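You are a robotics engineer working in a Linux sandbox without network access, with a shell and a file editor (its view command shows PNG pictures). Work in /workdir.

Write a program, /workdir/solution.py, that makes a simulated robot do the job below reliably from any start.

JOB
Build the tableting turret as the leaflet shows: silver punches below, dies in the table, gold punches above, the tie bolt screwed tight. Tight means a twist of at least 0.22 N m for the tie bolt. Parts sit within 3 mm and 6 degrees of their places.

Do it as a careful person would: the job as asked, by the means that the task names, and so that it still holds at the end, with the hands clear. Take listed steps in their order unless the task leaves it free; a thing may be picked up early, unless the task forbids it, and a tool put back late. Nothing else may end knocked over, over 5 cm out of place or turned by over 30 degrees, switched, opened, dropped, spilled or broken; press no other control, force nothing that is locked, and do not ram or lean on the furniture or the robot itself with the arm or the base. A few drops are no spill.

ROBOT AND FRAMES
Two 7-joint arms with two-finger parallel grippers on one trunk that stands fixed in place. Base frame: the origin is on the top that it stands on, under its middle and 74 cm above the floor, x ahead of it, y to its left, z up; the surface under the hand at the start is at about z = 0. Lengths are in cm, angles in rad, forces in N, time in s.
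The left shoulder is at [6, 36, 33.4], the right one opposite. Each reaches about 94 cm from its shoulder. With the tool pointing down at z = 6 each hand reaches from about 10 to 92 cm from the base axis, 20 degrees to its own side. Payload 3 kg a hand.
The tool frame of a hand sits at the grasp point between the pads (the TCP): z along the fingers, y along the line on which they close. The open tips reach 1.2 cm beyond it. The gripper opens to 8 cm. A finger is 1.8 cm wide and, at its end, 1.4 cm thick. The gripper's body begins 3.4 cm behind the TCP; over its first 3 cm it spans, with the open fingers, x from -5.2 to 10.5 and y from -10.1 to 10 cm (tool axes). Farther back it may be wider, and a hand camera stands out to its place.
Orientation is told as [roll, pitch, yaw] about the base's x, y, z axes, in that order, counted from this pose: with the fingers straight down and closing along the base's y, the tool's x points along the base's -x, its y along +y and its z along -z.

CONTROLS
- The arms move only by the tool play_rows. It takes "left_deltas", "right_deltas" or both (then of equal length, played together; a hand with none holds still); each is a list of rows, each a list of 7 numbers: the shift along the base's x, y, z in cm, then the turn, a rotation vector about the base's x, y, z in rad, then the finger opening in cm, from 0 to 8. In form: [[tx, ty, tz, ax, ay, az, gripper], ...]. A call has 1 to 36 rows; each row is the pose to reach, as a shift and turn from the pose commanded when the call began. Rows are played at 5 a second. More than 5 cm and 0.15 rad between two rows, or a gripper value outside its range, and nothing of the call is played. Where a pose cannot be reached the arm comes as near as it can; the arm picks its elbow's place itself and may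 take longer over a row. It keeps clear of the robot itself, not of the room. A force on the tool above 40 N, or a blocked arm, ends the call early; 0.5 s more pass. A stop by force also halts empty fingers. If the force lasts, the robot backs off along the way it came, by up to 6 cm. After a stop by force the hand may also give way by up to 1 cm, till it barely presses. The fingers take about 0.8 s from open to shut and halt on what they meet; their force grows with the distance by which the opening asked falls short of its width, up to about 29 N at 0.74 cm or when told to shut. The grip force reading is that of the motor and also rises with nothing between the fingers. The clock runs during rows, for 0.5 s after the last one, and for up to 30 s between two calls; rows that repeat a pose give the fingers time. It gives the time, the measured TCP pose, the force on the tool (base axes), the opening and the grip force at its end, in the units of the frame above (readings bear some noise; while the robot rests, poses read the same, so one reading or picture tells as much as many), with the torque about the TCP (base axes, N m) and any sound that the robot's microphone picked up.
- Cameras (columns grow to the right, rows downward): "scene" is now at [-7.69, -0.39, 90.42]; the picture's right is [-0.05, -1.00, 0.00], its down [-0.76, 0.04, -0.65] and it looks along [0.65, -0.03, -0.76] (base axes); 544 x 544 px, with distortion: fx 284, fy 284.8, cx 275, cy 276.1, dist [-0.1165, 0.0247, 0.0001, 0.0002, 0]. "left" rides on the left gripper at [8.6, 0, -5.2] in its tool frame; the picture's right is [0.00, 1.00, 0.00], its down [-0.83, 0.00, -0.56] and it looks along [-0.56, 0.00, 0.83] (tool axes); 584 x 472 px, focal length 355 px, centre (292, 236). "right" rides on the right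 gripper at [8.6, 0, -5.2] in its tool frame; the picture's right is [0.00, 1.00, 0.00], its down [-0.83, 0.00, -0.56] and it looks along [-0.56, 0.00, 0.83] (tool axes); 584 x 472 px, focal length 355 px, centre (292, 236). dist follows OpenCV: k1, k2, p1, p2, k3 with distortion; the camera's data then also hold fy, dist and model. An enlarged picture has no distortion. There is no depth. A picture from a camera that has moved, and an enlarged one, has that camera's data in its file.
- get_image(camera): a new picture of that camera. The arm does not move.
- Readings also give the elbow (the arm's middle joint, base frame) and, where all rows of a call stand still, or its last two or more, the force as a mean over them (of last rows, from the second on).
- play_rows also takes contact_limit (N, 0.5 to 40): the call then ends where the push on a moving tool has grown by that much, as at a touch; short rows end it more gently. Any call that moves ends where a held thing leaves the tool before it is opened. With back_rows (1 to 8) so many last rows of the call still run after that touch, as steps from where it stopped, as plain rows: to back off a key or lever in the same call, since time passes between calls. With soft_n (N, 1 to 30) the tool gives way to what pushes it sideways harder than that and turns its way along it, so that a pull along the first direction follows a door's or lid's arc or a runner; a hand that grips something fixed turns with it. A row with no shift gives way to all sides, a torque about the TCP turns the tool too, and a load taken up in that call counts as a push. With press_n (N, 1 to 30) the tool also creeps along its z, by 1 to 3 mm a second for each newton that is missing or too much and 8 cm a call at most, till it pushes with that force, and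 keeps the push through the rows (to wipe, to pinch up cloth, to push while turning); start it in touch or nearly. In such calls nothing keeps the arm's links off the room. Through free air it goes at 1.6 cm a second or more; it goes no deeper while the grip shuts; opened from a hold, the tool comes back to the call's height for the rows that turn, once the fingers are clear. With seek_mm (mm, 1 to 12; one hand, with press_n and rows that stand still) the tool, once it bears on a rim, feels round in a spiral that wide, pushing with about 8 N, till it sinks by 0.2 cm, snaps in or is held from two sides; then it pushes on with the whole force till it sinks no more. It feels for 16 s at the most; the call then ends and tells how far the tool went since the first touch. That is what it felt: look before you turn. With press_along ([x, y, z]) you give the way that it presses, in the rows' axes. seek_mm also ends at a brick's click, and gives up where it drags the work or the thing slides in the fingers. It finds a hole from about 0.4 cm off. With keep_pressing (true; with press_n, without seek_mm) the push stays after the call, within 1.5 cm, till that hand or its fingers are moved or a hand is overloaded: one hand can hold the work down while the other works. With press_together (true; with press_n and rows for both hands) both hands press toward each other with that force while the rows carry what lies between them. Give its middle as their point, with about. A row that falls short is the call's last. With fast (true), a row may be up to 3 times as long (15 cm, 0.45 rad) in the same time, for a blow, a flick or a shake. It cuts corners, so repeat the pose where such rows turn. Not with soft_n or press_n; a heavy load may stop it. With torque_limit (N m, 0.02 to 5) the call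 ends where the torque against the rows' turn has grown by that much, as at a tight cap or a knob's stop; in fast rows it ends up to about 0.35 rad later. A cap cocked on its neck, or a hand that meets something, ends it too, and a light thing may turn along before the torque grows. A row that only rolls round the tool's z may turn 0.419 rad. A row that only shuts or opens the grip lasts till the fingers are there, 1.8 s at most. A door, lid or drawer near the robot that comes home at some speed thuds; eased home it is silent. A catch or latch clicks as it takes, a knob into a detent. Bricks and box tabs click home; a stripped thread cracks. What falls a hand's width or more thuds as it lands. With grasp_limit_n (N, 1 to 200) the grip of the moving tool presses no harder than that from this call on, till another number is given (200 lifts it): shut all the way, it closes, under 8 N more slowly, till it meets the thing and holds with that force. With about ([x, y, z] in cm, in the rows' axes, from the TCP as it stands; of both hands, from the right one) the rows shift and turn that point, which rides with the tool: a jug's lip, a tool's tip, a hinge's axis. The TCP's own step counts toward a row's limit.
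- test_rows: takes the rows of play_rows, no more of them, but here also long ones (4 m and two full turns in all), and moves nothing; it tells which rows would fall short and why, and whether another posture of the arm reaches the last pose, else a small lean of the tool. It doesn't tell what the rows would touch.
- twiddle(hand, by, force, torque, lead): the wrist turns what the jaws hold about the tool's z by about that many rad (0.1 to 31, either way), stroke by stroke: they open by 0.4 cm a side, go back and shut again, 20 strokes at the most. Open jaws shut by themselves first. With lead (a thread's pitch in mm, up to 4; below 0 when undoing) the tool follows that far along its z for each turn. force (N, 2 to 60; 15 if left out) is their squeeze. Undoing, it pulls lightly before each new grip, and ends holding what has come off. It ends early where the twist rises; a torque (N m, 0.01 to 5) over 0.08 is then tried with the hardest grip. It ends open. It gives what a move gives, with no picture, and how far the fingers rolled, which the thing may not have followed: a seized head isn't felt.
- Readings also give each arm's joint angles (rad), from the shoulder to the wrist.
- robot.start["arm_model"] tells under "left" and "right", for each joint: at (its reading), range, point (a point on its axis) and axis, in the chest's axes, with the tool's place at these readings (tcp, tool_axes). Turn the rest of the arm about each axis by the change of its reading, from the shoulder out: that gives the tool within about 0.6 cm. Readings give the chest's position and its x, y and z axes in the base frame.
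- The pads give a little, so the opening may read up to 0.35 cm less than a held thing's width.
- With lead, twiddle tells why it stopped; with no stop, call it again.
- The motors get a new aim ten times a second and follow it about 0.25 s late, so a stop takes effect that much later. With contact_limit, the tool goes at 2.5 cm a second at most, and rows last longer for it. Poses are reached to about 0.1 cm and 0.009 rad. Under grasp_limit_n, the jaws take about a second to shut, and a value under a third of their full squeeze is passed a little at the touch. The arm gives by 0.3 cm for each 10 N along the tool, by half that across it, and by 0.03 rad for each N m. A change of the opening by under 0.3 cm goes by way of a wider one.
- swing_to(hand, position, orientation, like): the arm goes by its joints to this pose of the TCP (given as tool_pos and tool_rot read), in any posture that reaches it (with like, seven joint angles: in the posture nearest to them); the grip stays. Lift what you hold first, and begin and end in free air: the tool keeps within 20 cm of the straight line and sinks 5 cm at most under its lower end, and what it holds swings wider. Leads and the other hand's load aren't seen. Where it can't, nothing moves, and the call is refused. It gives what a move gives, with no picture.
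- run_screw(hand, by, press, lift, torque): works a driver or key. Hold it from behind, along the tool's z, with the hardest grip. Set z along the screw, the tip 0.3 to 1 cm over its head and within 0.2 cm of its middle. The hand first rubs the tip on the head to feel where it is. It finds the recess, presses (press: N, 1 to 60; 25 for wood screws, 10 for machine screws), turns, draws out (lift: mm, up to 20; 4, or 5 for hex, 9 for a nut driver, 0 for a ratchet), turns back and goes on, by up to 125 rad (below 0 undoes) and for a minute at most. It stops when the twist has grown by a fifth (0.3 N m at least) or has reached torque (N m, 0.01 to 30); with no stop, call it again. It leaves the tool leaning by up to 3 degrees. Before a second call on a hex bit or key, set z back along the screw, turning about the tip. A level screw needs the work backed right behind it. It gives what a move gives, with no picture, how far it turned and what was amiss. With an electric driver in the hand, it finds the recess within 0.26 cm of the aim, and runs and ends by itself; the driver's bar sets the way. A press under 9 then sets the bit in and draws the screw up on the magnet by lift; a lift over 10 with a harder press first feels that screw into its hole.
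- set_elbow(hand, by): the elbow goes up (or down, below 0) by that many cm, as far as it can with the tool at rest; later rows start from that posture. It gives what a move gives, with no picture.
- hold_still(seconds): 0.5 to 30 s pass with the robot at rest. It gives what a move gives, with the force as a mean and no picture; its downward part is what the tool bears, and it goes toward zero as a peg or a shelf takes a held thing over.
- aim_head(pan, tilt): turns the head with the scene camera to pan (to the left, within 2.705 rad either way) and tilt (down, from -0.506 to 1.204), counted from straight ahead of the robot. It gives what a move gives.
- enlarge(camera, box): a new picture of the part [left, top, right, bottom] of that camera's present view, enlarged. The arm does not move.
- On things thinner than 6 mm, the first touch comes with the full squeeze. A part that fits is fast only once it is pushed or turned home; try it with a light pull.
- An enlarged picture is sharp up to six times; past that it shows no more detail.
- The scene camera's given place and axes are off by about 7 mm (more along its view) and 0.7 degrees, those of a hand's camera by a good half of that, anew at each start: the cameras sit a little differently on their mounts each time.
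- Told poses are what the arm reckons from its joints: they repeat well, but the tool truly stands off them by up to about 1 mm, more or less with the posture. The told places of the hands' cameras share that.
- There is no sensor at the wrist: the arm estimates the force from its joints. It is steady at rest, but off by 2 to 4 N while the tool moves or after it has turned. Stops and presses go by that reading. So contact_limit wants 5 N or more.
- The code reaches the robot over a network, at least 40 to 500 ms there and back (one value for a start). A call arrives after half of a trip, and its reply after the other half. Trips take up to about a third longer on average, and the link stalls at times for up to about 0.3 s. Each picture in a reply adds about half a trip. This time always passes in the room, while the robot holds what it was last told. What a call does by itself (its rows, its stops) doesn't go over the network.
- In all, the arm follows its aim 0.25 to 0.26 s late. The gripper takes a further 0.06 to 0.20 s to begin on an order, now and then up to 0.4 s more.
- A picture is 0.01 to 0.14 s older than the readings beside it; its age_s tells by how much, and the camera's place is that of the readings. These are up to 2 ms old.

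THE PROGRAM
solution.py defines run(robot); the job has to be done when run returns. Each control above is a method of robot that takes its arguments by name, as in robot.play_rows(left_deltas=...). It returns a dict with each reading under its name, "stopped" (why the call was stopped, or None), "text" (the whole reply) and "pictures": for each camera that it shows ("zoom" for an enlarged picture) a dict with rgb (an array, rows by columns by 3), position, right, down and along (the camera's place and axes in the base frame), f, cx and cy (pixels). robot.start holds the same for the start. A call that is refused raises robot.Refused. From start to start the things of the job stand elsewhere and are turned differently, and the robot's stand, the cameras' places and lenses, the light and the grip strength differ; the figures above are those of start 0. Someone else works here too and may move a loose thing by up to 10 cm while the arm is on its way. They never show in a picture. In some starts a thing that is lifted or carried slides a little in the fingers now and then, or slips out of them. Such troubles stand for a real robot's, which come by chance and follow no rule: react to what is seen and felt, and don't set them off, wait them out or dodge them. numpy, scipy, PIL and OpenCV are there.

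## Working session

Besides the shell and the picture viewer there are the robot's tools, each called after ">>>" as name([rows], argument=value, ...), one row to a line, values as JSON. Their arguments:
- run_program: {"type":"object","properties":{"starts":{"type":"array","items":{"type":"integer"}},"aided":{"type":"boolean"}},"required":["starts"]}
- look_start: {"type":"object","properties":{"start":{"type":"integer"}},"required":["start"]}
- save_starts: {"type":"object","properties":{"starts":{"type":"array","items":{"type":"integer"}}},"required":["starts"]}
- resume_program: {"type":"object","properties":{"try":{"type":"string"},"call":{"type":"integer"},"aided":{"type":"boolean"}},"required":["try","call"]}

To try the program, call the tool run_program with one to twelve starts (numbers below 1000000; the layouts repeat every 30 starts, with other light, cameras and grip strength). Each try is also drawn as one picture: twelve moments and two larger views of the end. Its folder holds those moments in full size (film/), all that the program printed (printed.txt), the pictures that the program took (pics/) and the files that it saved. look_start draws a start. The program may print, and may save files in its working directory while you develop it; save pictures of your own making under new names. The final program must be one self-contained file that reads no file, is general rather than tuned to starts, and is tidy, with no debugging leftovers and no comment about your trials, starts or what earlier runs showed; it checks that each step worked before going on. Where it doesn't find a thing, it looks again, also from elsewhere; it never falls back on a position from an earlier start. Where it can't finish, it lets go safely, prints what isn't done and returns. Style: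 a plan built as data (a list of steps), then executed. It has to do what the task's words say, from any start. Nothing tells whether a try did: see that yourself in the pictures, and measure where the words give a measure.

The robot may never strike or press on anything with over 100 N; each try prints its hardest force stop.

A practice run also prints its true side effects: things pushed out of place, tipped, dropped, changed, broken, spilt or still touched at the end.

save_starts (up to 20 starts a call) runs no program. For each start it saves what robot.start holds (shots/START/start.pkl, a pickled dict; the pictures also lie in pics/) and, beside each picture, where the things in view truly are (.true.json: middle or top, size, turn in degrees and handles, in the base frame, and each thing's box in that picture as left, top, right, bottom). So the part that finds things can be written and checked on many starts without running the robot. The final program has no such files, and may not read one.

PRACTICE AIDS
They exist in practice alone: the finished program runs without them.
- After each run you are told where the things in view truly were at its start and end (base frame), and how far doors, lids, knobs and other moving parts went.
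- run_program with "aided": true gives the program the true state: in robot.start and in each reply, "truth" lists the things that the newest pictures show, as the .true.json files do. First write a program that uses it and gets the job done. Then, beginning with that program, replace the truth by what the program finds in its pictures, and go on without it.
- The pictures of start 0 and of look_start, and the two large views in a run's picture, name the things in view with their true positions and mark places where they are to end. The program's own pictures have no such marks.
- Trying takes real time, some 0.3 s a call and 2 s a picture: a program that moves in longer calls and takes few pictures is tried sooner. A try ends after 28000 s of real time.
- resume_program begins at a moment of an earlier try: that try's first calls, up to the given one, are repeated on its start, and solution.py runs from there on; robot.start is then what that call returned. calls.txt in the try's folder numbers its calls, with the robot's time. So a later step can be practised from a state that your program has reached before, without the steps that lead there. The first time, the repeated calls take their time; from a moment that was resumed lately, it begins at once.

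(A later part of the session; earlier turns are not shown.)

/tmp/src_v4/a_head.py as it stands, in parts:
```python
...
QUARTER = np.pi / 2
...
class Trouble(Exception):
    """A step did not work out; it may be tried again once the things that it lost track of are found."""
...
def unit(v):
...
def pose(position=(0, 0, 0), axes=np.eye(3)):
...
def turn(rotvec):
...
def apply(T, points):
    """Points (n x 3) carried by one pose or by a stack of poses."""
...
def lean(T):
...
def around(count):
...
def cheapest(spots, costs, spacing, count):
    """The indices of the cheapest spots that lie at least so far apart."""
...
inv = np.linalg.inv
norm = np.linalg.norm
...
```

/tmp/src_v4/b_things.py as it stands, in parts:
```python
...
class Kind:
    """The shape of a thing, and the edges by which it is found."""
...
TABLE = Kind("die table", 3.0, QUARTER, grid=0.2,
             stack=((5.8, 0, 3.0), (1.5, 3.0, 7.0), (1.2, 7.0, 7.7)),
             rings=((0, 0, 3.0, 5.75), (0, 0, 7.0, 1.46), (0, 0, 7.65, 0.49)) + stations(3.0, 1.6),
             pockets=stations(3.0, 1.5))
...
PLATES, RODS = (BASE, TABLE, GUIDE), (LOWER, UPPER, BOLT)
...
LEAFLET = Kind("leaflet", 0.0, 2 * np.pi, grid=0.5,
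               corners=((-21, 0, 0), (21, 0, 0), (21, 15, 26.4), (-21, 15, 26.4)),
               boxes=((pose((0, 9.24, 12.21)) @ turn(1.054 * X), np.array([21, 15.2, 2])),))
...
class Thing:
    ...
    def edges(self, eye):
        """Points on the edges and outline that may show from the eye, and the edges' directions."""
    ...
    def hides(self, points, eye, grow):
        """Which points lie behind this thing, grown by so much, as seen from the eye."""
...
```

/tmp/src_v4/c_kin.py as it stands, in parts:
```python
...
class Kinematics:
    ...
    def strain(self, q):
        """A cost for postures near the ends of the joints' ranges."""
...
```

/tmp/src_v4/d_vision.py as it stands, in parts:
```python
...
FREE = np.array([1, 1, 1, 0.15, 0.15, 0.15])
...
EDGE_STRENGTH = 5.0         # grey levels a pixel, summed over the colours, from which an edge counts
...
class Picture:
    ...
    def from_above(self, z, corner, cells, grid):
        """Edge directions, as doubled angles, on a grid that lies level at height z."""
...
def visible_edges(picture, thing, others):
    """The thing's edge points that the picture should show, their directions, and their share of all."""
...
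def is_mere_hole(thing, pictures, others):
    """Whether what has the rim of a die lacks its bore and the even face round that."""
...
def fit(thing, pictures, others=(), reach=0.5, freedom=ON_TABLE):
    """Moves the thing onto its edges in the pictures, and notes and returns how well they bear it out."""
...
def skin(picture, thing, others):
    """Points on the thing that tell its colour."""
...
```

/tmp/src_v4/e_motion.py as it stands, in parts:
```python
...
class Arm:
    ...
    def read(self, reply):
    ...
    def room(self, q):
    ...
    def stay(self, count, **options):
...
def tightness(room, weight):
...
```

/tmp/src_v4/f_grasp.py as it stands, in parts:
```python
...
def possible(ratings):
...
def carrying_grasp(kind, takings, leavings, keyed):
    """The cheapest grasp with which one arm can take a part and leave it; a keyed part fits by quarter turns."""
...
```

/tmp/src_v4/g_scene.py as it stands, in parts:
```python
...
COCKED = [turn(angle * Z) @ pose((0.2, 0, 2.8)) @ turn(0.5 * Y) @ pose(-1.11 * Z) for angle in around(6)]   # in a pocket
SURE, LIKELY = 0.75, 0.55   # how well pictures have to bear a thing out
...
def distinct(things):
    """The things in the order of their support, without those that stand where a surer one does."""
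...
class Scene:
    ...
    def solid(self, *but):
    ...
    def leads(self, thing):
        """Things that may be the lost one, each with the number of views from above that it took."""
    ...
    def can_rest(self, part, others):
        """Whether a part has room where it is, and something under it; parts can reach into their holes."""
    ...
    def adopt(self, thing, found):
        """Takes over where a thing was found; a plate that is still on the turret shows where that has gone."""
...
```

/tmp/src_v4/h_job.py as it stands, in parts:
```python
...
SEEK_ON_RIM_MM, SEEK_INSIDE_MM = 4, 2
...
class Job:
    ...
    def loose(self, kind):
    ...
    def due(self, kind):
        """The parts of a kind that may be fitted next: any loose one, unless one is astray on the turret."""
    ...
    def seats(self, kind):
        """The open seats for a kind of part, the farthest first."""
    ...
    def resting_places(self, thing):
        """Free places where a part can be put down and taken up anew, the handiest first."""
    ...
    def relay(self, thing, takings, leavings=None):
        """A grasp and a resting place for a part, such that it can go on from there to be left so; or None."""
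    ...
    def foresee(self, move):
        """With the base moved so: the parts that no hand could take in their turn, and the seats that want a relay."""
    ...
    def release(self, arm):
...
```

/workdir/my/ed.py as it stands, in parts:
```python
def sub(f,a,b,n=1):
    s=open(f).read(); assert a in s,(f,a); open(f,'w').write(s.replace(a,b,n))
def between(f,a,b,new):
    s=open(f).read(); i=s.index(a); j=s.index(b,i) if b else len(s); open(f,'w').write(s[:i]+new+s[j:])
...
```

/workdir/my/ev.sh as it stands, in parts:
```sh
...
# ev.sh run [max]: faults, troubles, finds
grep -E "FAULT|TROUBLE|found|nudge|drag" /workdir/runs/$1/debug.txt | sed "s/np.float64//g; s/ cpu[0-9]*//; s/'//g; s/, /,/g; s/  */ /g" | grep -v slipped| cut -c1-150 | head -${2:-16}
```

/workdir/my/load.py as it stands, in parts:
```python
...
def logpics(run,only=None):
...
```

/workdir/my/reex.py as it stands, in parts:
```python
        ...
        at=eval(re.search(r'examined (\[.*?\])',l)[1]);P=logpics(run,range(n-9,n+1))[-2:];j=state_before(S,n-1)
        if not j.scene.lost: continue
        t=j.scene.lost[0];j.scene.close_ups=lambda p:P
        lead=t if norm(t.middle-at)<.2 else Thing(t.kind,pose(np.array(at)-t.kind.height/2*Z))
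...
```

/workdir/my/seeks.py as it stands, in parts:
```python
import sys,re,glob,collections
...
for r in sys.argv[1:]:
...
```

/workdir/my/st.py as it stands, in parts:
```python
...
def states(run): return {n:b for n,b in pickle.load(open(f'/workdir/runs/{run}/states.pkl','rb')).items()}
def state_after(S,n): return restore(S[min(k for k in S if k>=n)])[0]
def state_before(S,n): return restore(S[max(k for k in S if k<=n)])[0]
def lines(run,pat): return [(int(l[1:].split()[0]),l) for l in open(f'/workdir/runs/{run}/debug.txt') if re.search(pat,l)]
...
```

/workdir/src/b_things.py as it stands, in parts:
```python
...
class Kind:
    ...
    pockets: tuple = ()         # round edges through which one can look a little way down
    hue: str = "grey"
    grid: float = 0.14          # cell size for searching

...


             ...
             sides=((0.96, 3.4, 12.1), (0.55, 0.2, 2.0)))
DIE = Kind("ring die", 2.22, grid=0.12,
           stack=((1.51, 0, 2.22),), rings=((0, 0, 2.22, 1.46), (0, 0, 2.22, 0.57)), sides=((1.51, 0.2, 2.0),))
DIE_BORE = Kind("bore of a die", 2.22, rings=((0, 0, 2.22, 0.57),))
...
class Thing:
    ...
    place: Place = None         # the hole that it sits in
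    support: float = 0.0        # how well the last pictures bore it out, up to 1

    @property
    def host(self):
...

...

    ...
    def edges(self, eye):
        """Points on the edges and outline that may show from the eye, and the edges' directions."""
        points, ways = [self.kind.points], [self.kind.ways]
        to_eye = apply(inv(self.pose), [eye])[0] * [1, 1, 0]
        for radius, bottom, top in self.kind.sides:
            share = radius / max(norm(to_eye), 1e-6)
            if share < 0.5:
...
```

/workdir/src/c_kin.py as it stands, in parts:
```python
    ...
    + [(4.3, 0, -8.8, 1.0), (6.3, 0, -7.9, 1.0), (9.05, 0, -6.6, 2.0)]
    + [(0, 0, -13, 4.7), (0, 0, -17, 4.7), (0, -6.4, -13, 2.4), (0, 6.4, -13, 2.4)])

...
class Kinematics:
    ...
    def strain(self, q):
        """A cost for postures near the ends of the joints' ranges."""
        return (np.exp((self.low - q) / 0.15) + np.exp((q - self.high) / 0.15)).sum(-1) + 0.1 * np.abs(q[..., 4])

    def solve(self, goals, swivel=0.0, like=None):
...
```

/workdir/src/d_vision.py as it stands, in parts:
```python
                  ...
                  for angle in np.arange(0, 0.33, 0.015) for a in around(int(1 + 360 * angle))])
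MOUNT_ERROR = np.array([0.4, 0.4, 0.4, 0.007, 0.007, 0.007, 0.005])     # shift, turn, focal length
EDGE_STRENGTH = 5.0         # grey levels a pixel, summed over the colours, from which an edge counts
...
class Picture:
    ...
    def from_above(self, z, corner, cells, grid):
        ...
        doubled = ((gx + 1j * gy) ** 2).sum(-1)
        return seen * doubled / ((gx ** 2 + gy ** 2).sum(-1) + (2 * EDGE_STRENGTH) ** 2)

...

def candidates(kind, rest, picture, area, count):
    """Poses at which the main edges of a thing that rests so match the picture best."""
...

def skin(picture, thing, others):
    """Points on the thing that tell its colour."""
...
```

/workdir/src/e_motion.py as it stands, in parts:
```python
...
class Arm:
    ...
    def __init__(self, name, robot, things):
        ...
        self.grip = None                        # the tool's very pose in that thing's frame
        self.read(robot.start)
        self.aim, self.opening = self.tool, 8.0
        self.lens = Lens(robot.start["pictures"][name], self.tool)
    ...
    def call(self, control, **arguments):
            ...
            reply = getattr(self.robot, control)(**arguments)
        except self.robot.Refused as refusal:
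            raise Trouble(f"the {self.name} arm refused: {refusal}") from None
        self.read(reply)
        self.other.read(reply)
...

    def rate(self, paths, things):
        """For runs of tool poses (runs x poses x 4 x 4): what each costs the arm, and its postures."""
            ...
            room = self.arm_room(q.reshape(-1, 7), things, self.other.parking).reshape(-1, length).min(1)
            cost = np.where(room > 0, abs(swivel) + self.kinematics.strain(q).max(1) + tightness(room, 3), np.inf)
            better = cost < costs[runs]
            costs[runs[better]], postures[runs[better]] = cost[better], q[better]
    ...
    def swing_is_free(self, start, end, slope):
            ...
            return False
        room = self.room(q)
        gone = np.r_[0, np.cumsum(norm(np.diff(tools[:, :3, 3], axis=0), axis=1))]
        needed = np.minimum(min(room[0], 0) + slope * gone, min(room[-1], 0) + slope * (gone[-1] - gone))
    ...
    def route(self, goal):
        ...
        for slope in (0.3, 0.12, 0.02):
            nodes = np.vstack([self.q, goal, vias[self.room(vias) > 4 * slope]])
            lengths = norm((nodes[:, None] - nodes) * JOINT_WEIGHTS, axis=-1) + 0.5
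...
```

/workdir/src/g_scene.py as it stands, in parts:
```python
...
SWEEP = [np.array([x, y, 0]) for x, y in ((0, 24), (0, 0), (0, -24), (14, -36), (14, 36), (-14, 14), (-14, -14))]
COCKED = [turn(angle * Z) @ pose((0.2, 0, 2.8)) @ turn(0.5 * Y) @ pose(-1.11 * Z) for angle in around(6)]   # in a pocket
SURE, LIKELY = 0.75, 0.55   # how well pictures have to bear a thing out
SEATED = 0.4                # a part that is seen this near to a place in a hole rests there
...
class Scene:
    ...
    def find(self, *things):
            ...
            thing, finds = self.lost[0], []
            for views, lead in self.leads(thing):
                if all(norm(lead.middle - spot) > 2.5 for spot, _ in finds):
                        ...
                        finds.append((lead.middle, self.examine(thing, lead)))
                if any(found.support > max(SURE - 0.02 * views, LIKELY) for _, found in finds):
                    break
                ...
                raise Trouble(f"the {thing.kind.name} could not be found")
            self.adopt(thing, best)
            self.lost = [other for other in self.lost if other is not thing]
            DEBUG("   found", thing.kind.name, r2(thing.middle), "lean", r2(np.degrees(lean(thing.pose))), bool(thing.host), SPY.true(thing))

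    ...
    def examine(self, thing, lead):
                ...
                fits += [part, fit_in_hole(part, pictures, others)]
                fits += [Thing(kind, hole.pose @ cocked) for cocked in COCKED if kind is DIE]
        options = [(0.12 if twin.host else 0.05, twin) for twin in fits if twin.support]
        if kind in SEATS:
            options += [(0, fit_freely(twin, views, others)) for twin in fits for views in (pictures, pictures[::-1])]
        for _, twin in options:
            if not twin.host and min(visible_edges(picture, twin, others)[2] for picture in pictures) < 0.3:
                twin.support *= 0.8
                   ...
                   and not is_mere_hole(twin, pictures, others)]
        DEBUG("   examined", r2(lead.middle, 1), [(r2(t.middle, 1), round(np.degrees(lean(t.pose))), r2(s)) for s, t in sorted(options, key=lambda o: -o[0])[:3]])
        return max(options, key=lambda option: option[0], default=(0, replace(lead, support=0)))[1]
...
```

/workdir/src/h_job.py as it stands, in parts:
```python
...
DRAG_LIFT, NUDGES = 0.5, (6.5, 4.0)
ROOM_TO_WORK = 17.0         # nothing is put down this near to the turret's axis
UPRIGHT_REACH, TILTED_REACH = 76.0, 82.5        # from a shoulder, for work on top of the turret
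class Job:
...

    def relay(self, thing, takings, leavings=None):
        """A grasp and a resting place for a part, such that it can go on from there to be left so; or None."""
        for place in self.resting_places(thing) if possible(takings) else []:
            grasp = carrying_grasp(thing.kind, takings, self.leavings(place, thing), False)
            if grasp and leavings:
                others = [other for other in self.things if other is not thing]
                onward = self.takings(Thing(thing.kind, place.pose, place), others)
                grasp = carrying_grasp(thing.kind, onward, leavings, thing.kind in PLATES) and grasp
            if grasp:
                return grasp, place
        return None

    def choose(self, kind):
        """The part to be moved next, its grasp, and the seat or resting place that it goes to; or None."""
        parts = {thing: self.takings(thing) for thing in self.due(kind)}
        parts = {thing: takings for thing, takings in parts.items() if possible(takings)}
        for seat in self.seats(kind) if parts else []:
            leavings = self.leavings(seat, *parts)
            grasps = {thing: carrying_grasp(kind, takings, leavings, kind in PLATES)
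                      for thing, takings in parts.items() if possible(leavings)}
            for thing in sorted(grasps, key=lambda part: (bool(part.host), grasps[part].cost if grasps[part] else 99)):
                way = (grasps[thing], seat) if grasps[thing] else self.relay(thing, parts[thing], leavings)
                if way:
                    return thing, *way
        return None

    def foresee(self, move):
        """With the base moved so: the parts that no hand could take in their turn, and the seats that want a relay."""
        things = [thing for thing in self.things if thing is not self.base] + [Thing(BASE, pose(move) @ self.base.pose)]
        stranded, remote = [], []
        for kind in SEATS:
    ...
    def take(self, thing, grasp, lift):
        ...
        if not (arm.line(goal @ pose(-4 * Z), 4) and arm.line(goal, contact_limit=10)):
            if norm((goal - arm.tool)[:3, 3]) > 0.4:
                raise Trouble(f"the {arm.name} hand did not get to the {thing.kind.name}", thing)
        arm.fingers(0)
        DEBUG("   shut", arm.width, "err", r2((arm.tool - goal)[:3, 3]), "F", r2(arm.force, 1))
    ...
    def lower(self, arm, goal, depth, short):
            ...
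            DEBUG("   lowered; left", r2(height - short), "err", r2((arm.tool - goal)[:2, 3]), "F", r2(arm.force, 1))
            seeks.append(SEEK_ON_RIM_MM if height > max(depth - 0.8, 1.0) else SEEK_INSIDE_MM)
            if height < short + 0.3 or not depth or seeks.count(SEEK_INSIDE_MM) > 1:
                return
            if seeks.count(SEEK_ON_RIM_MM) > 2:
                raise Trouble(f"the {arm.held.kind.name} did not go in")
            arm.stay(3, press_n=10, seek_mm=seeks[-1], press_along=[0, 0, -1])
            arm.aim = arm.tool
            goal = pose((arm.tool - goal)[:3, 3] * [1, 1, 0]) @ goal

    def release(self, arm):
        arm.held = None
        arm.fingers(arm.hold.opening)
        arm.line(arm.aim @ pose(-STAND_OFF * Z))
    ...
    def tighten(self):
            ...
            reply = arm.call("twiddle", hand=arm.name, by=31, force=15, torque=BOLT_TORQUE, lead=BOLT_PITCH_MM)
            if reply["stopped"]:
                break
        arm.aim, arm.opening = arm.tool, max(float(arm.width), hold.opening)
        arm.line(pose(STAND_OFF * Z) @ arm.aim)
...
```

View /workdir/my/m.png

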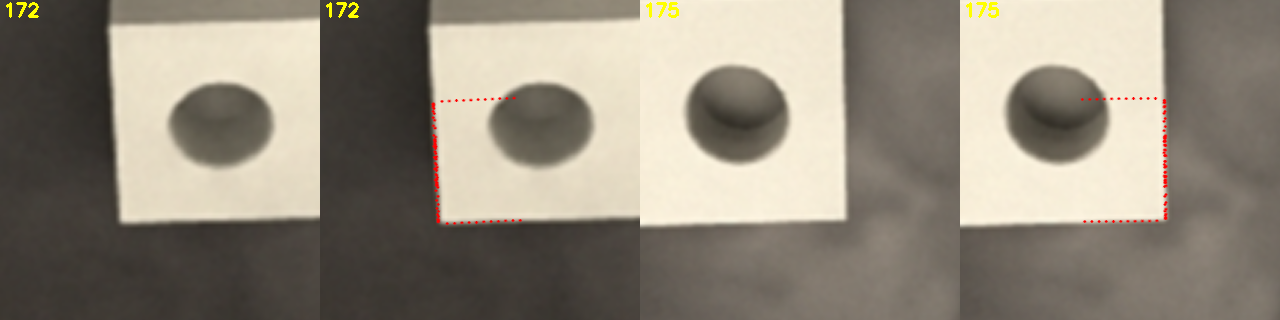

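```bash
cd /workdir; export OMP_NUM_THREADS=1 OPENBLAS_NUM_THREADS=1; python - <<'E'
exec(open('my/ed.py').read())
sub(B,'''    hue: str = "grey"
''','''    tipped: object = None       # the kind whose edges it shows when it does not stand upright
    hue: str = "grey"
''')
sub(B,'''DIE = Kind("ring die", 2.22, grid=0.12,
''','''TIPPED_DIE = Kind("tipped die", 2.22, rings=tuple((0, 0, z, radius) for z in (0, 2.22) for radius in (1.46, 0.57)),
                  sides=3 * ((1.51, 0.2, 2.0),))
DIE = Kind("ring die", 2.22, tipped=TIPPED_DIE, grid=0.12,
''')
sub(B,'''        points, ways = [self.kind.points], [self.kind.ways]
        to_eye = apply(inv(self.pose), [eye])[0] * [1, 1, 0]
        for radius, bottom, top in self.kind.sides:
''','''        kind = self.kind if self.upright else self.kind.tipped or self.kind
        points, ways = [kind.points], [kind.ways]
        to_eye = apply(inv(self.pose), [eye])[0] * [1, 1, 0]
        for radius, bottom, top in kind.sides:
''')
between(D,'def candidates(','def skin(','''def correlate(spectrum, cells, marks):
    """How well edges that run as marked in these cells match a view from above, for each shift of them."""
    kernel, cells = np.zeros_like(spectrum), np.round(cells)
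    np.add.at(kernel, (cells.imag.astype(int), cells.real.astype(int)), marks)
    return fft.ifft2(spectrum * fft.fft2(kernel).conj()).real


def tumbled(kind, point, pictures, others, count):
    """Small parts, turned any way, that all these pictures may show near a point."""
    models = [Thing(kind, pose(point) @ tumble @ pose(-kind.height / 2 * Z)) for tumble in TUMBLES]
    spots = point + np.mgrid[-4:4:0.2, -4:4:0.2, -2:3:0.2].reshape(3, -1).T
    scores, corner = np.zeros((len(models), len(spots)), np.float32), point - 64 * kind.grid
    for picture in pictures:
        def cells(points):
            rays = points - picture.eye
            return (picture.eye + rays * (point - picture.eye)[2] / rays[..., 2:] - corner) @ [1, 1j, 0] / kind.grid

        spectrum = fft.fft2(picture.from_above(point[2], corner, (128, 128), kind.grid))
        rows, columns = (np.round(part).astype(int).clip(0, 127) for part in (cells(spots).imag, cells(spots).real))
        for model, score in zip(models, scores):
            points, ways = model.edges(picture.eye)
            facing = ~model.hides(points, picture.eye, -0.15)
            marks = -facing.astype(float) * np.exp(2j * np.angle(cells(points + 0.01 * ways) - cells(points)))
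            score += correlate(spectrum, cells(points) - cells(point), marks / facing.sum())[rows, columns]
    parts = [replace(models[scores[:, k].argmax()]) for k in cheapest(spots, -scores.max(0), 0.5, count)]
    for part, k in zip(parts, cheapest(spots, -scores.max(0), 0.5, count)):
        part.pose = pose(spots[k] - point) @ part.pose
        fit(part, pictures, others, 0.3, FREE)
    return parts


def candidates(kind, rest, picture, area, count):
    """Poses at which the main edges of a thing that rests so match the picture best."""
    model = Thing(kind, rest)
    points, ways = model.edges(1e3 * Z + 1e-3 * X)
    keep = ~model.hides(points, 1e3 * Z, -0.15) & (np.abs(ways[:, 2]) < 0.8)
    if model.upright:
        keep &= np.abs(points[:, 2] - rest[2, 3] - kind.face) < 0.1
    z, period = points[keep, 2].mean(), kind.period if model.upright else 2 * np.pi
    spots, marks = points[keep] @ [1, 1j, 0], -(unit(ways[keep, :2]) @ [1, 1j]) ** 2 / keep.sum()
    if kind is LEAFLET:         # its foot is a line that ends, unlike a seam in the bench
        spots, marks = np.r_[spots, spots / 3 + 22 * np.sign(spots.real)], np.r_[marks, -marks / 2]
    corner, cells = area[0], tuple(cv2.getOptimalDFTSize(int(n)) for n in (area[1] - area[0]) / kind.grid)
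    spectrum = fft.fft2(picture.from_above(z, corner, cells, kind.grid))
    best, angles = np.zeros(spectrum.shape, np.float32), np.zeros(spectrum.shape, np.float32)
    for angle in np.arange(0, period + 1e-3, 2.2 * kind.grid / np.abs(spots).max()):
        score = correlate(spectrum, spots * np.exp(1j * angle) / kind.grid, marks * np.exp(2j * angle))
        angles[score > best] = angle
        best = np.maximum(best, score)
    peaks = np.argwhere((best == ndimage.maximum_filter(best, 11)) & (best > 0.12))
    peaks = sorted(peaks, key=lambda peak: -best[tuple(peak)])[:count]
    return [pose((*(corner + peak[::-1] * kind.grid), 0)) @ turn(angles[tuple(peak)] * Z) @ rest for peak in peaks]


''')
sub(D,'''        return seen * doubled / ((gx ** 2 + gy ** 2).sum(-1) + (2 * EDGE_STRENGTH) ** 2)''','''        return (seen * doubled / ((gx ** 2 + gy ** 2).sum(-1) + (2 * EDGE_STRENGTH) ** 2)).astype(np.complex64)''')
sub(D,'''MOUNT_ERROR =''','''TUMBLES = [turn(a * Z) @ turn(tilt * Y) for tilt in np.linspace(0, QUARTER, 9) for a in around(int(1 + 32 * np.sin(tilt)))]
MOUNT_ERROR =''')
E
cat > /tmp/t.py <<'E'
exec(open('/workdir/my/st.py').read())
run='029_start48';S=states(run);j=state_after(S,143)
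t=j.scene.lost[0];others=j.scene.solid(t)
for ns,at in (((153,156),[70.1,-33.8,1.9]),((158,161),[69.2,-30.7,1.9]),((165,168),[60.1,-33.1,4.5]),((172,175),[62.5,-14.5,4.5])):
    P=logpics(run,ns);t0=time.time()
    print([(r2(x.middle,1),round(np.degrees(lean(x.pose))),r2(x.support),j.scene.can_rest(x,others)) for x in tumbled(DIE,np.array(at),P,others,5)],time.time()-t0)
E
python /tmp/t.py | sed 's/np.//g'; grep -c "examined" runs/02[5-9]*/debug.txt | grep -v ":0"; grep -h "found ring die" runs/02[78]*/debug.txt | sed "s/np.float64//g; s/ cpu[0-9]*//; s/'//g; s/, /,/g" | head -20
```

```text
[([70.1, -33.2, 1.7], 47, 0.71, True_), ([69.9, -33.0, 2.1], 70, 0.84, True_), ([69.7, -32.4, 2.5], 19, 0.58, True_), ([69.8, -31.1, 1.1], 29, 0.58, True_), ([69.7, -32.5, 2.8], 25, 0.64, False_)] 0.8826875686645508
[([69.9, -33.0, 2.2], 69, 0.87, True_), ([69.8, -33.2, 2.0], 65, 0.79, True_), ([69.3, -31.0, 1.6], 67, 0.64, True_), ([69.9, -32.9, 1.3], 27, 0.64, True_), ([70.3, -33.4, 2.2], 54, 0.64, True_)] 0.6401550769805908
[([62.6, -33.4, 4.1], 24, 0.4, True_), ([62.3, -33.0, 3.9], 23, 0.46, True_), ([62.8, -33.5, 2.5], 10, 0.53, False), ([61.9, -33.2, 2.7], 27, 0.4, False), ([60.3, -35.0, 2.6], 21, 0.44, False)] 0.611858606338501
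[([62.2, -15.1, 5.0], 88, 0.56, True_), ([60.3, -15.1, 2.7], 88, 0.51, False), ([61.1, -16.5, 3.8], 36, 0.39, True_), ([61.3, -16.7, 2.5], 15, 0.54, False), ([62.4, -16.6, 3.0], 38, 0.41, False)] 0.6423656940460205
runs/025_start1/debug.txt:16
runs/025_start10/debug.txt:15
runs/025_start38/debug.txt:6
runs/025_start56/debug.txt:5
runs/026_start68/debug.txt:1
runs/026_start86/debug.txt:6
runs/027_start32/debug.txt:9
runs/027_start35/debug.txt:29
runs/027_start36/debug.txt:10
runs/028_start37/debug.txt:21
runs/028_start39/debug.txt:7
runs/028_start42/debug.txt:8
runs/029_start30/debug.txt:25
runs/029_start33/debug.txt:1
runs/029_start34/debug.txt:5
runs/029_start41/debug.txt:12
runs/029_start44/debug.txt:3
runs/029_start48/debug.txt:23
[182 374s]    found ring die [72.99,-1.02,14.33] lean 0.0 True (off,[-3.01,-4.52,0.03],tilt,0)
[194 399s]    found ring die [87.17,-31.16,1.11] lean 0.0 False (off,[-0.03,0.04,0.01],tilt,0)
[229 480s]    found ring die [47.44,-13.53,4.51] lean 90.0 False (off,[-28.56,-16.93,-9.79],tilt,0)
[255 545s]    found ring die [71.46,6.84,16.05] lean 25.39 False (off,[-0.04,0.14,0.05],tilt,34)
[308 694s]    found ring die [68.56,2.01,14.33] lean 0.0 True (off,[-3.04,-4.69,-1.67],tilt,23)
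[346 782s]    found ring die [71.57,7.05,15.89] lean 9.85 False (off,[-0.03,0.35,-0.11],tilt,23)
[174 383s]    found ring die [77.65,-36.19,1.42] lean 2.52 False (off,[0.05,0.01,-0.08],tilt,0)
[212 461s]    found ring die [69.5,-3.16,14.33] lean 0.0 True (off,[-4.8,-2.26,-1.67],tilt,145)
[241 538s]    found ring die [72.0,-7.92,14.33] lean 0.0 True (off,[-4.9,-2.52,0.03],tilt,0)
[153 357s]    found ring die [74.56,-4.22,5.11] lean 90.0 False (off,[-0.04,-0.02,0.01],tilt,90)
[186 426s]    found ring die [56.48,-42.07,1.11] lean 0.0 False (off,[-0.02,-0.07,0.01],tilt,0)
[231 519s]    found ring die [56.47,-42.05,1.11] lean 0.0 False (off,[-0.03,-0.05,0.01],tilt,0)
[250 564s]    found ring die [56.53,-41.92,1.11] lean 0.0 False (off,[0.03,-0.02,0.01],tilt,0)
[339 736s]    found ring die [56.64,-42.03,1.11] lean 0.0 False (off,[0.04,-0.03,0.01],tilt,0)
[344 750s]    found ring die [74.55,-4.17,5.11] lean 90.0 False (off,[-0.05,0.03,0.01],tilt,90)
[349 766s]    found ring die [86.8,-28.09,1.11] lean 0.0 False (off,[-0.0,0.01,0.01],tilt,0)
[353 777s]    found ring die [82.43,-47.66,1.11] lean 0.0 False (off,[0.03,-0.06,0.01],tilt,0)
```

```bash
cd /workdir; export OMP_NUM_THREADS=1 OPENBLAS_NUM_THREADS=1; python - <<'E'
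exec(open('my/ed.py').read())
between(D,'    parts = [replace(models[scores','def candidates(','''    parts = [Thing(kind, pose(spots[k] - point) @ models[scores[:, k].argmax()].pose)
             for k in cheapest(spots, -scores.max(0), 0.5, count)]
    for part in parts:
        fit(part, pictures, others, 0.3, FREE)
    return parts


''')
between(G,'COCKED =','SURE, LIKELY','')
sub(G,'''                fits += [Thing(kind, hole.pose @ cocked) for cocked in COCKED if kind is DIE]
''','')
sub(G,'''        for _, twin in options:
            if not twin.host''','''        for twin in distinct(fits) if kind is DIE else []:
            options += [(0, die) for die in tumbled(kind, twin.middle, pictures, others, 4)]
        for _, twin in options:
            if not twin.host''')
E
(python my/reex.py 029_start48:180 029_start44 027_start35:350 > /tmp/a.txt &  python my/reex.py 028_start37:250 028_start39 028_start42 027_start32 > /tmp/b.txt; wait); cat /tmp/a.txt /tmp/b.txt | grep "ring die" | sed "s/np.float64//g; s/'//g; s/, /,/g; s/ring die//"
```

```text
48 149  [73.0,-26.0,1.0] -> [69.8,-33.0,2.2] 65 0.83 (off,[-0.15,-0.2,0.03],tilt,68)
48 156  [70.0,-34.0,2.0] -> [69.9,-33.0,2.1] 70 0.84 (off,[0.0,-0.16,-0.07],tilt,68)
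48 161  [69.0,-31.0,2.0] -> [69.9,-33.0,2.2] 69 0.87 (off,[0.01,-0.15,-0.04],tilt,68)
48 168  [60.0,-33.0,4.0] -> [60.1,-33.1,4.5] 0 0 
48 175  [66.0,-14.0,4.0] -> [62.2,-15.1,5.0] 88 0.56 (off,[-7.65,17.72,2.78],tilt,68)
44 143  [47.0,25.0,1.0] -> [47.2,25.1,1.1] 0 1.0 (off,[-0.06,0.08,0.01],tilt,0)
44 160  [47.0,25.0,1.0] -> [41.4,20.2,4.5] 90 0.31 
44 166  [50.0,33.0,1.0] -> [50.5,33.3,1.1] 0 0.98 (off,[-0.03,0.14,-0.0],tilt,0)Traceback (most recent call last):
  File "/workdir/my/reex.py", line 12, in <module>
    f=j.scene.examine(t,lead);print(run[9:],n,t.kind.name,r2(at,0),'->',r2(f.middle,1),round(np.degrees(lean(f.pose))),r2(f.support),SPY.true(f,(P[0].truth or [])+(P[1].truth or [])) if f.support>.5 else '',flush=True)
  File "<string>", line 1541, in examine
  File "<string>", line 762, in tumbled
  File "<string>", line 742, in correlate
IndexError: index 131 is out of bounds for axis 0 with size 128
```

```bash
cd /workdir; export OMP_NUM_THREADS=1 OPENBLAS_NUM_THREADS=1; python - <<'E'
exec(open('my/ed.py').read())
sub(D,'''(cells.imag.astype(int), cells.real.astype(int)), marks)''','''(cells.imag.astype(int) % kernel.shape[0], cells.real.astype(int) % kernel.shape[1]), marks)''')
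sub('my/reex.py','''        if not j.scene.lost: continue
''','''        if not j.scene.lost: j.scene.lost=[t for t in j.things if norm(t.middle-at)<.3]
        if not j.scene.lost: j.scene.lost=j.loose(DIE)[:1]
        if not j.scene.lost: continue
''')
E
(python my/reex.py 027_start35:350 > /tmp/a.txt &  python my/reex.py 028_start37:250 028_start39 028_start42 027_start32 > /tmp/b.txt; wait); cat /tmp/a.txt /tmp/b.txt | grep "ring die" | sed "s/np.float64//g; s/'//g; s/, /,/g; s/ring die//"
```

```text
35 316  [27.0,6.0,1.0] -> [27.0,5.6,1.0] 0 0 
35 329  [28.0,1.0,1.0] -> [28.3,1.3,1.2] 0 0 
35 338  [28.0,-8.0,1.0] -> [28.3,-8.5,1.0] 0 0 
35 342  [28.0,-2.0,1.0] -> [28.2,-2.2,1.2] 0 0 
37 174  [71.0,6.0,1.0] -> [70.5,6.8,15.9] 66 0.25 
37 182  [76.0,5.0,16.0] -> [71.1,5.5,16.5] 0 0.87 (off,[-0.0,-0.0,0.05],tilt,0)
37 194  [88.0,-33.0,1.0] -> [87.2,-31.2,1.1] 0 0.99 (off,[-0.04,0.04,0.01],tilt,0)
37 211  [72.0,6.0,1.0] -> [75.0,7.8,16.5] 0 0.64 (off,[1.8,-0.16,-0.35],tilt,90)
37 218  [76.0,5.0,16.0] -> [73.1,8.0,16.9] 90 0.81 (off,[-0.09,-0.03,0.05],tilt,90)
37 222  [72.0,8.0,16.0] -> [75.7,2.8,16.1] 6 0.65 (off,[-0.32,-0.6,1.79],tilt,0)
37 229  [48.0,-14.0,4.0] -> [47.6,-13.7,4.5] 0 0 
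37 248  [72.0,5.0,1.0] -> [74.7,8.2,16.5] 0 0.45 
39 168  [78.0,-28.0,1.0] -> [77.1,-36.1,1.3] 27 0.74 (off,[-0.5,0.14,-0.16],tilt,0)
39 174  [78.0,-36.0,1.0] -> [77.6,-36.2,1.4] 2 0.96 (off,[0.04,0.01,-0.08],tilt,0)
39 212  [74.0,-2.0,1.0] -> [72.4,-1.2,16.5] 106 0.61 (off,[-1.86,-0.33,0.46],tilt,145)
39 230  [73.0,-2.0,1.0] -> [67.7,-0.5,16.5] 0 0.57 (off,[-6.57,0.4,0.55],tilt,146)
39 237  [60.0,-2.0,7.0] -> [60.0,-3.7,6.9] 90 0.37 
39 241  [68.0,-1.0,16.0] -> [74.4,-0.9,15.8] 31 0.95 (off,[0.09,-0.01,-0.15],tilt,146)
42 153  [77.0,-4.0,1.0] -> [76.5,-4.8,16.2] 37 0.75 (off,[1.87,-0.63,11.1],tilt,90)
42 186  [56.0,-42.0,1.0] -> [56.5,-42.1,1.1] 0 0.99 (off,[-0.02,-0.07,0.01],tilt,0)
42 231  [56.0,-42.0,1.0] -> [56.5,-42.0,1.1] 0 0.99 (off,[-0.03,-0.05,0.01],tilt,0)
42 250  [56.0,-42.0,1.0] -> [56.5,-41.9,1.1] 0 0.99 (off,[0.03,-0.02,0.01],tilt,0)
42 339  [57.0,-42.0,1.0] -> [56.6,-42.0,1.1] 0 0.98 (off,[0.04,-0.03,0.01],tilt,0)
42 344  [75.0,-4.0,5.0] -> [75.9,-8.2,16.5] 8 0.43 
42 349  [87.0,-28.0,1.0] -> [86.8,-28.1,1.1] 0 0.98 (off,[-0.0,0.02,-0.0],tilt,0)
42 353  [82.0,-48.0,1.0] -> [82.4,-47.7,1.1] 0 0.98 (off,[0.03,-0.06,-0.0],tilt,0)
```

```bash
cd /workdir; for r in runs/02[5-9]*; do awk '/\] take/{k=$5" "$6} /went since/{sub(/.*touch: /,""); printf "%s %s | ", k, $0}' $r/debug.txt; done | sed "s/']//g; s/, /,/g; s/ring //g; s/ punch//g" | fold -w 220; echo; python my/seeks.py runs/02[5-9]* | sed "s/'0//g; s/_start/:/g; s/'//g; s/, /,/g" | cut -c1-900
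```

```text
lower [-0.12,-0.16,-2.36]','stopped in row 3 (left hand): it sank and bears again,or is held from two sides; the commanded pose is now the measured one | die [-0.01,0.21,-1.13]','stopped in row 3 (left hand): it sank and
 bears again,or is held from two sides; the commanded pose is now the measured one | die [-0.03,0.25,-0.89]','stopped in row 3 (left hand): it sank and bears again,or is held from two sides; the commanded pose is now the
 measured one | die [0.25,0.36,-1.2]','stopped in row 3 (right hand): it sank and bears again,or is held from two sides; the commanded pose is now the measured one | die [0.11,-0.46,-1.36]','stopped in row 3 (left hand):
 it sank and bears again,or is held from two sides; the commanded pose is now the measured one | die [-0.02,-0.03,-1.1]','stopped in row 3 (right hand): it sank and bears again,or is held from two sides; the commanded po
se is now the measured one | upper [0.11,-0.22,0.0]','stopped in row 3 (left hand): it sank and bears again,or is held from two sides; the commanded pose is now the measured one | lower [-0.07,0.02,-0.06] | die table [-0
.07,-0.02,-0.49] | die [0.0,-0.01,-1.1]','stopped in row 3 (right hand): it sank and bears again,or is held from two sides; the commanded pose is now the measured one | die table [0.12,0.18,0.03]','stopped in row 3 (left
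 hand): it sank and bears again,or is held from two sides; the commanded pose is now the measured one | die [0.26,0.26,-0.18]','stopped in row 3 (left hand): it sank and bears again,or is held from two sides; the command
ed pose is now the measured one | die [-0.46,0.9,-0.3] | die [0.03,0.09,-1.05]','stopped in row 3 (left hand): it sank and bears again,or is held from two sides; the commanded pose is now the measured one | die [0.28,-0.
05,-1.12]','stopped in row 3 (left hand): it sank and bears again,or is held from two sides; the commanded pose is now the measured one | die [0.03,0.06,0.01]','stopped in row 3 (right hand): it sank and bears again,or i
s held from two sides; the commanded pose is now the measured one | die [-0.14,-0.29,-1.18]','stopped in row 3 (right hand): it sank and bears again,or is held from two sides; the commanded pose is now the measured one |
 die table [-0.14,-0.02,-0.53]','stopped in row 3 (right hand): it sank and bears again,or is held from two sides; the commanded pose is now the measured one | die [0.05,-0.18,-0.05] | die [-0.12,-0.23,0.01]','stopped in
 row 3 (right hand): it sank and bears again,or is held from two sides; the commanded pose is now the measured one | upper [-0.13,0.03,-0.74]','stopped in row 3 (right hand): it sank and bears again,or is held from two s
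ides; the commanded pose is now the measured one | die [0.37,-0.18,-0.2]','stopped in row 3 (right hand): it sank and bears again,or is held from two sides; the commanded pose is now the measured one | upper [-0.1,-0.16,
-0.78]','stopped in row 3 (right hand): it sank and bears again,or is held from two sides; the commanded pose is now the measured one | upper [-0.11,0.01,-0.72]','stopped in row 3 (right hand): it sank and bears again,or
 is held from two sides; the commanded pose is now the measured one | die [-0.07,-0.08,-0.04] | tie bolt [-0.1,0.05,-0.07] | tie bolt [-0.09,0.02,-0.06] | upper [0.0,0.08,-0.05] | die [0.17,-0.22,-0.6]','stopped in row 3
 (right hand): it sank and bears again,or is held from two sides; the commanded pose is now the measured one | die [0.47,0.07,-0.25] | die [0.12,0.44,-0.21] | die [0.01,0.04,-0.01] | die [0.36,0.0,-0.15] | die [0.06,0.02
,-0.03] | die [-0.3,0.29,-0.22] | die [0.29,0.26,-0.06] | die [-0.1,0.45,-0.21] | die [-0.11,-0.03,0.01] | die [0.08,-0.21,-0.1] | die [0.26,-0.12,-0.05] | tie bolt [0.29,1.47,-8.0] | die [-0.24,-0.14,-1.17]','stopped in
 row 3 (right hand): it sank and bears again,or is held from two sides; the commanded pose is now the measured one | die table [-0.08,-0.33,-0.5]','stopped in row 3 (right hand): it sank and bears again,or is held from t
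wo sides; the commanded pose is now the measured one | die [-0.07,-0.46,-1.49]','stopped in row 3 (left hand): it sank and bears again,or is held from two sides; the commanded pose is now the measured one | die [0.05,-0.
19,0.0] | upper [0.1,-0.1,-0.64]','stopped in row 3 (left hand): it sank and bears again,or is held from two sides; the commanded pose is now the measured one | upper [0.03,-0.21,-0.02]','stopped in row 3 (left hand): it
 sank and bears again,or is held from two sides; the commanded pose is now the measured one | die [0.04,-0.28,-1.21]','stopped in row 3 (left hand): it sank and bears again,or is held from two sides; the commanded pose i
s now the measured one | 
lower punch 92 [[25:1,2.36,-0.01],[25:38,2.11,-0.08]]
die table 22 [[25:38,0.54,-0.05],[26:47,0.55,0.01],[26:68,0.52,-0.02],[29:44,0.52,-0.02]]
ring die 105 [[25:1,0.96,-0.22],[25:1,0.71,-0.27],[25:1,0.63,-0.55],[25:10,0.89,-0.52],[25:10,0.9,-0.23],[25:56,0.95,-0.17],[26:47,0.98,0.84,0.57],[26:47,0.9,-0.17],[26:47,0.95,-0.22],[26:59,0.56,-0.22],[26:59,0.96,-0.22],[26:68,0.81,-0.26],[26:68,0.76,-0.16],[26:86,0.91,-0.39],[27:32,0.83,-0.22],[28:39,2.97,2.13,0.85],[28:39,0.98,0.65,0.62],[28:39,0.96,0.77,0.75],[28:39,0.95,0.69,0.6],[28:39,0.95,0.7,0.67],[28:39,0.97,0.85,0.77],[29:33,0.95,-0.21],[29:44,1.26,-0.3],[29:44,0.92,-0.24],[29:54,0.92,-0.35]]
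punch guide 12 []
tie bolt 25 [[25:1,10.71,-0.05],[28:37,10.62,10.57,10.51],[29:30,7.87,-0.13]]
upper punch 41 [[25:10,0.7,-0.01],[26:68,0.73,-0.04],[26:86,0.79,-0.02],[26:86,0.71,-0.04],[28:37,0.57,0.53],[29:44,0.67,-0.03],[29:44,0.67,-0.06]]
```

```bash
cd /workdir; export OMP_NUM_THREADS=1 OPENBLAS_NUM_THREADS=1; python - <<'E'
exec(open('my/ed.py').read())
# hand model
sub(C,'''    + [(0, 0, -13, 4.7), (0, 0, -17, 4.7), (0, -6.4, -13, 2.4), (0, 6.4, -13, 2.4)])''','''    + [(0, 0, -13, 4.7), (0, 0, -17, 4.7), (0, -3.6, -12.6, 3.8), (0, 3.6, -12.6, 3.8)]
    + [(x, y, -13, 2.0) for x in (-1.0, 1.0) for y in (-6.8, 6.8)])''')
sub(C,'''        """A cost for postures near the ends of the joints' ranges."""
        return (np.exp((self.low - q) / 0.15) + np.exp((q - self.high) / 0.15)).sum(-1) + 0.1 * np.abs(q[..., 4])
''','''        """A cost for postures near the ends of the joints' ranges, twisted, or turned to the robot's back."""
        ends = np.exp((self.low - q) / 0.15) + np.exp((q - self.high) / 0.15)
        return ends.sum(-1) + 0.1 * np.abs(q[..., 4]) + 2 * (np.abs(q[..., 0]) - 1.8).clip(0)
''')
# shunning
sub(E,'''        self.read(robot.start)
''','''        self.shunned = []                       # postures that the arm refused, or in which it met something
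        self.read(robot.start)
''')
sub(E,'''        except self.robot.Refused as refusal:
''','''        except self.robot.Refused as refusal:
            self.shunned += [arguments["like"]] if "like" in arguments else []
''')
sub(E,'''    def rate(self, paths, things):''','''    def aversion(self, q):
        """A cost for postures like those that went wrong; what went wrong twice is ruled out."""
        cost = 4 * np.exp(-(norm(q[..., None, :] - np.reshape(self.shunned, (-1, 7)), axis=-1) / 0.4) ** 2).sum(-1)
        return np.where(cost < 5, cost, np.inf)

    def rate(self, paths, things):''')
sub(E,'''            cost = np.where(room > 0, abs(swivel) + self.kinematics.strain(q).max(1) + tightness(room, 3), np.inf)
''','''            cost = abs(swivel) + (self.kinematics.strain(q) + self.aversion(q)).max(1) + tightness(room, 3)
            cost[room <= 0] = np.inf
''')
sub(E,'''        room = self.room(q)
        gone =''','''        room, aversion = self.room(q), self.aversion(q)
        if aversion.max() > aversion[[0, -1]].max() + 2:
            return False
        gone =''')
sub(E,'''vias[self.room(vias) > 4 * slope]''','''vias[(self.room(vias) > 4 * slope) & (self.aversion(vias) < 1)]''')
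sub(E,'''        if reply["stopped"]:
            raise Trouble(f"the {self.name} arm was stopped''','''        if reply["stopped"]:
            self.shunned.append(self.q)
            raise Trouble(f"the {self.name} arm was stopped''')
sub(H,'''            if norm((goal - arm.tool)[:3, 3]) > 0.4:
''','''            if norm((goal - arm.tool)[:3, 3]) > 0.4:
                arm.shunned.append(arm.q)
''')
# relay or direct
between(H,'    def relay(','    def foresee(','''    def relay(self, thing, takings, leavings=None):
        """A grasp and a resting place for a part, such that it can go on from there to be left so; or None."""
        for place in self.resting_places(thing) if possible(takings) else []:
            grasp = carrying_grasp(thing.kind, takings, self.leavings(place, thing), False)
            if grasp and leavings:
                others = [other for other in self.things if other is not thing]
                retakings = self.takings(Thing(thing.kind, place.pose, place), others)
                onward = carrying_grasp(thing.kind, retakings, leavings, thing.kind in PLATES)
                grasp = onward and replace(grasp, cost=grasp.cost + RELAY_COST + onward.cost)
            if grasp:
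                return grasp, place
        return None

    def choose(self, kind):
        """The part to be moved next, its grasp, and the seat or resting place that it goes to; or None."""
        parts = {thing: self.takings(thing) for thing in self.due(kind)}
        parts = {thing: takings for thing, takings in parts.items() if possible(takings)}
        for seat in self.seats(kind) if parts else []:
            leavings = self.leavings(seat, *parts)
            grasps = {thing: carrying_grasp(kind, takings, leavings, kind in PLATES)
                      for thing, takings in parts.items() if possible(leavings)}
            for thing in sorted(grasps, key=lambda part: (bool(part.host), grasps[part].cost if grasps[part] else 99)):
                ways = [(grasps[thing], seat)] if grasps[thing] else []
                if not ways or grasps[thing].cost > AWKWARD:
                    ways += filter(None, [self.relay(thing, parts[thing], leavings)])
                if ways:
                    return thing, *min(ways, key=lambda way: way[0].cost)
        return None

''')
sub(H,'''ROOM_TO_WORK =''','''AWKWARD, RELAY_COST = 5.0, 1.0                  # a grasp that costs more is weighed against taking the part twice
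ROOM_TO_WORK =''')
between(H,'            seeks.append(SEEK_ON_RIM_MM','    def release(','''            seeks.append(SEEK_ON_RIM_MM if height > max(depth - 0.8, 1.0) else SEEK_INSIDE_MM)
            if height < short + 0.3 or not depth or (seeks.count(SEEK_INSIDE_MM) > 1 and height < 0.62 * depth):
                return
            if len(seeks) > 2:
                raise Trouble(f"the {arm.held.kind.name} did not go in")
            arm.stay(3, press_n=10, seek_mm=seeks[-1], press_along=[0, 0, -1])
            arm.aim, drift = arm.tool, (arm.tool - goal)[:3, 3] * [1, 1, 0]
            if norm(drift) > 0.8:
                raise Trouble(f"the {arm.held.kind.name} slid past its hole")
            goal = pose(drift) @ goal

''')
# finding
sub(B,'''    support: float = 0.0        # how well the last pictures bore it out, up to 1
''','''    support: float = 0.0        # how well the last pictures bore it out, up to 1
    losses: int = 0             # how often it had to be found again
''')
sub(G,'''            for views, lead in self.leads(thing):''','''            sure = min(SURE + 0.08 * thing.losses, 0.92)
            for views, lead in self.leads(thing):''')
sub(G,'max(SURE - 0.02 * views, LIKELY)','max(sure - 0.02 * views, LIKELY)')
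sub(G,'''            self.adopt(thing, best)
''','''            self.adopt(thing, best)
            thing.losses += 1
''')
between(G,'        for twin in distinct(fits) if kind is DIE','        DEBUG("   examined"','''        for twin in distinct(fits) if kind is DIE else []:
            options += [(0, replace(die, support=die.support - 0.05))
                        for die in tumbled(kind, twin.middle, pictures, others, 4)]
        for _, twin in options:
            twin.support -= 0.025 * max(norm((twin.middle - lead.middle)[:2]) - 6, 0)
            if not twin.host and min(visible_edges(picture, twin, others)[2] for picture in pictures) < 0.3:
                twin.support *= 0.8
        options = [(bonus + twin.support, twin) for bonus, twin in options
                   if self.can_rest(twin, others) and not is_mere_hole(twin, pictures, others)]
''')
sub('my/st.py','''def state_after(S,n): return restore(S[min(k for k in S if k>=n)])[0]
def state_before(S,n): return restore(S[max(k for k in S if k<=n)])[0]''','''def patched(j):
    for a in j.arms: a.__dict__.setdefault('shunned',[])
    return j
def state_after(S,n): return patched(restore(S[min(k for k in S if k>=n)])[0])
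def state_before(S,n): return patched(restore(S[max(k for k in S if k<=n)])[0])''')
E
cat > /tmp/t.py <<'E'
exec(open('/workdir/my/st.py').read())
def show(c): 
    if c: t,g,p=c; print(t.kind.name,r2(t.middle,1),g.arm.name,r2(g.cost),hname(g.hold),r2(g.posture),'->',r2(p.pose[:3,3],1))
    else: print(None)
j=state_after(states('029_start54'),179); show(j.choose(DIE))
S=states('029_start34');j=state_after(S,107); show(j.choose(TABLE)); print(fin(j.takings(j.loose(TABLE)[0])))
j=state_after(S,lines('029_start34','STEP lay out')[0][0]); print([(t.kind.name,r2(t.middle,1)) for t in j.foresee(0*X)[0]])
run='029_start48';S=states(run);j=state_after(S,143);t=j.scene.lost[0]
f=redo(j,t,logpics(run,(153,156)),[70.1,-33.8,1.9]);j.scene.adopt(t,f);j.scene.lost=[];print(f.support,fin(j.takings(t)))
E
python /tmp/t.py; python my/near.py 029_start34 113 147; python my/near.py 029_start41 115
```

```text
ring die [18.1, 48.5, 1.1] left 6.06 (2.7, 35) [-0.8, 0.15, 0.0, 2.73, -0.01, 1.05, -0.0] -> [47.0, 46.0, 0.0]
None
{'l': {}, 'r': {}}
[('die table', [89.8, -5.4, 3.8])]
[0 0s cpu11]    examined [70.1, -33.8, 1.9] [([69.9, -33.0, 2.1], 70, 0.79), ([70.2, -33.1, 1.7], 83, 0.67), ([70.2, -33.1, 1.7], 83, 0.66)]
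0.7913897832141558 {'l': {}, 'r': {3: 1, 12: 1, 14: 2, 17: 3, 18: 3, 19: 2, 20: 1}}
113 right [88.52, -5.64, 7.63] q [-0.037  1.47   0.866  0.819 -1.361  0.59  -2.496] swivel 0.86
   lower punch [78.2, -3.1, 7.9] hand -0.29 [0.0, -3.6, -12.6, 4.1] arm 5.44 [ 5.  -8.8  0.  71.   4.8] top in tool [-3.56, -4.98, -11.1]
   die table [89.8, -5.3, 3.8] hand 0.74 [0.55, -2.54, 0.85, 0.35] arm 9.0 [ 0.  0. -7.  0.  6.] top in tool [1.13, -0.03, 0.75]
147 right [88.2, -5.65, 7.82] q [-0.052  1.449  0.859  0.859 -1.377  0.586 -2.466] swivel 0.85
   lower punch [78.2, -3.1, 7.9] hand -0.3 [0.0, -3.6, -12.6, 4.1] arm 5.62 [ 5.  -8.8  0.  71.   4.8] top in tool [-3.39, -4.88, -10.78]
   die table [89.8, -5.3, 3.8] hand 0.81 [0.55, 2.54, 0.85, 0.35] arm 9.0 [ 0.  0. -7.  0.  6.] top in tool [1.23, 0.05, 1.06]
115 right [85.2, -7.03, 5.27] q [-0.07   1.306  0.632  1.093 -1.293  0.412 -2.351] swivel 0.61
   turret base [73.2, -4.0, 6.6] hand -0.32 [0.0, -3.6, -12.6, 4.1] arm 4.64 [ 5.  -8.8  0.  71.   4.8] top in tool [-4.08, -6.09, -12.67]
```

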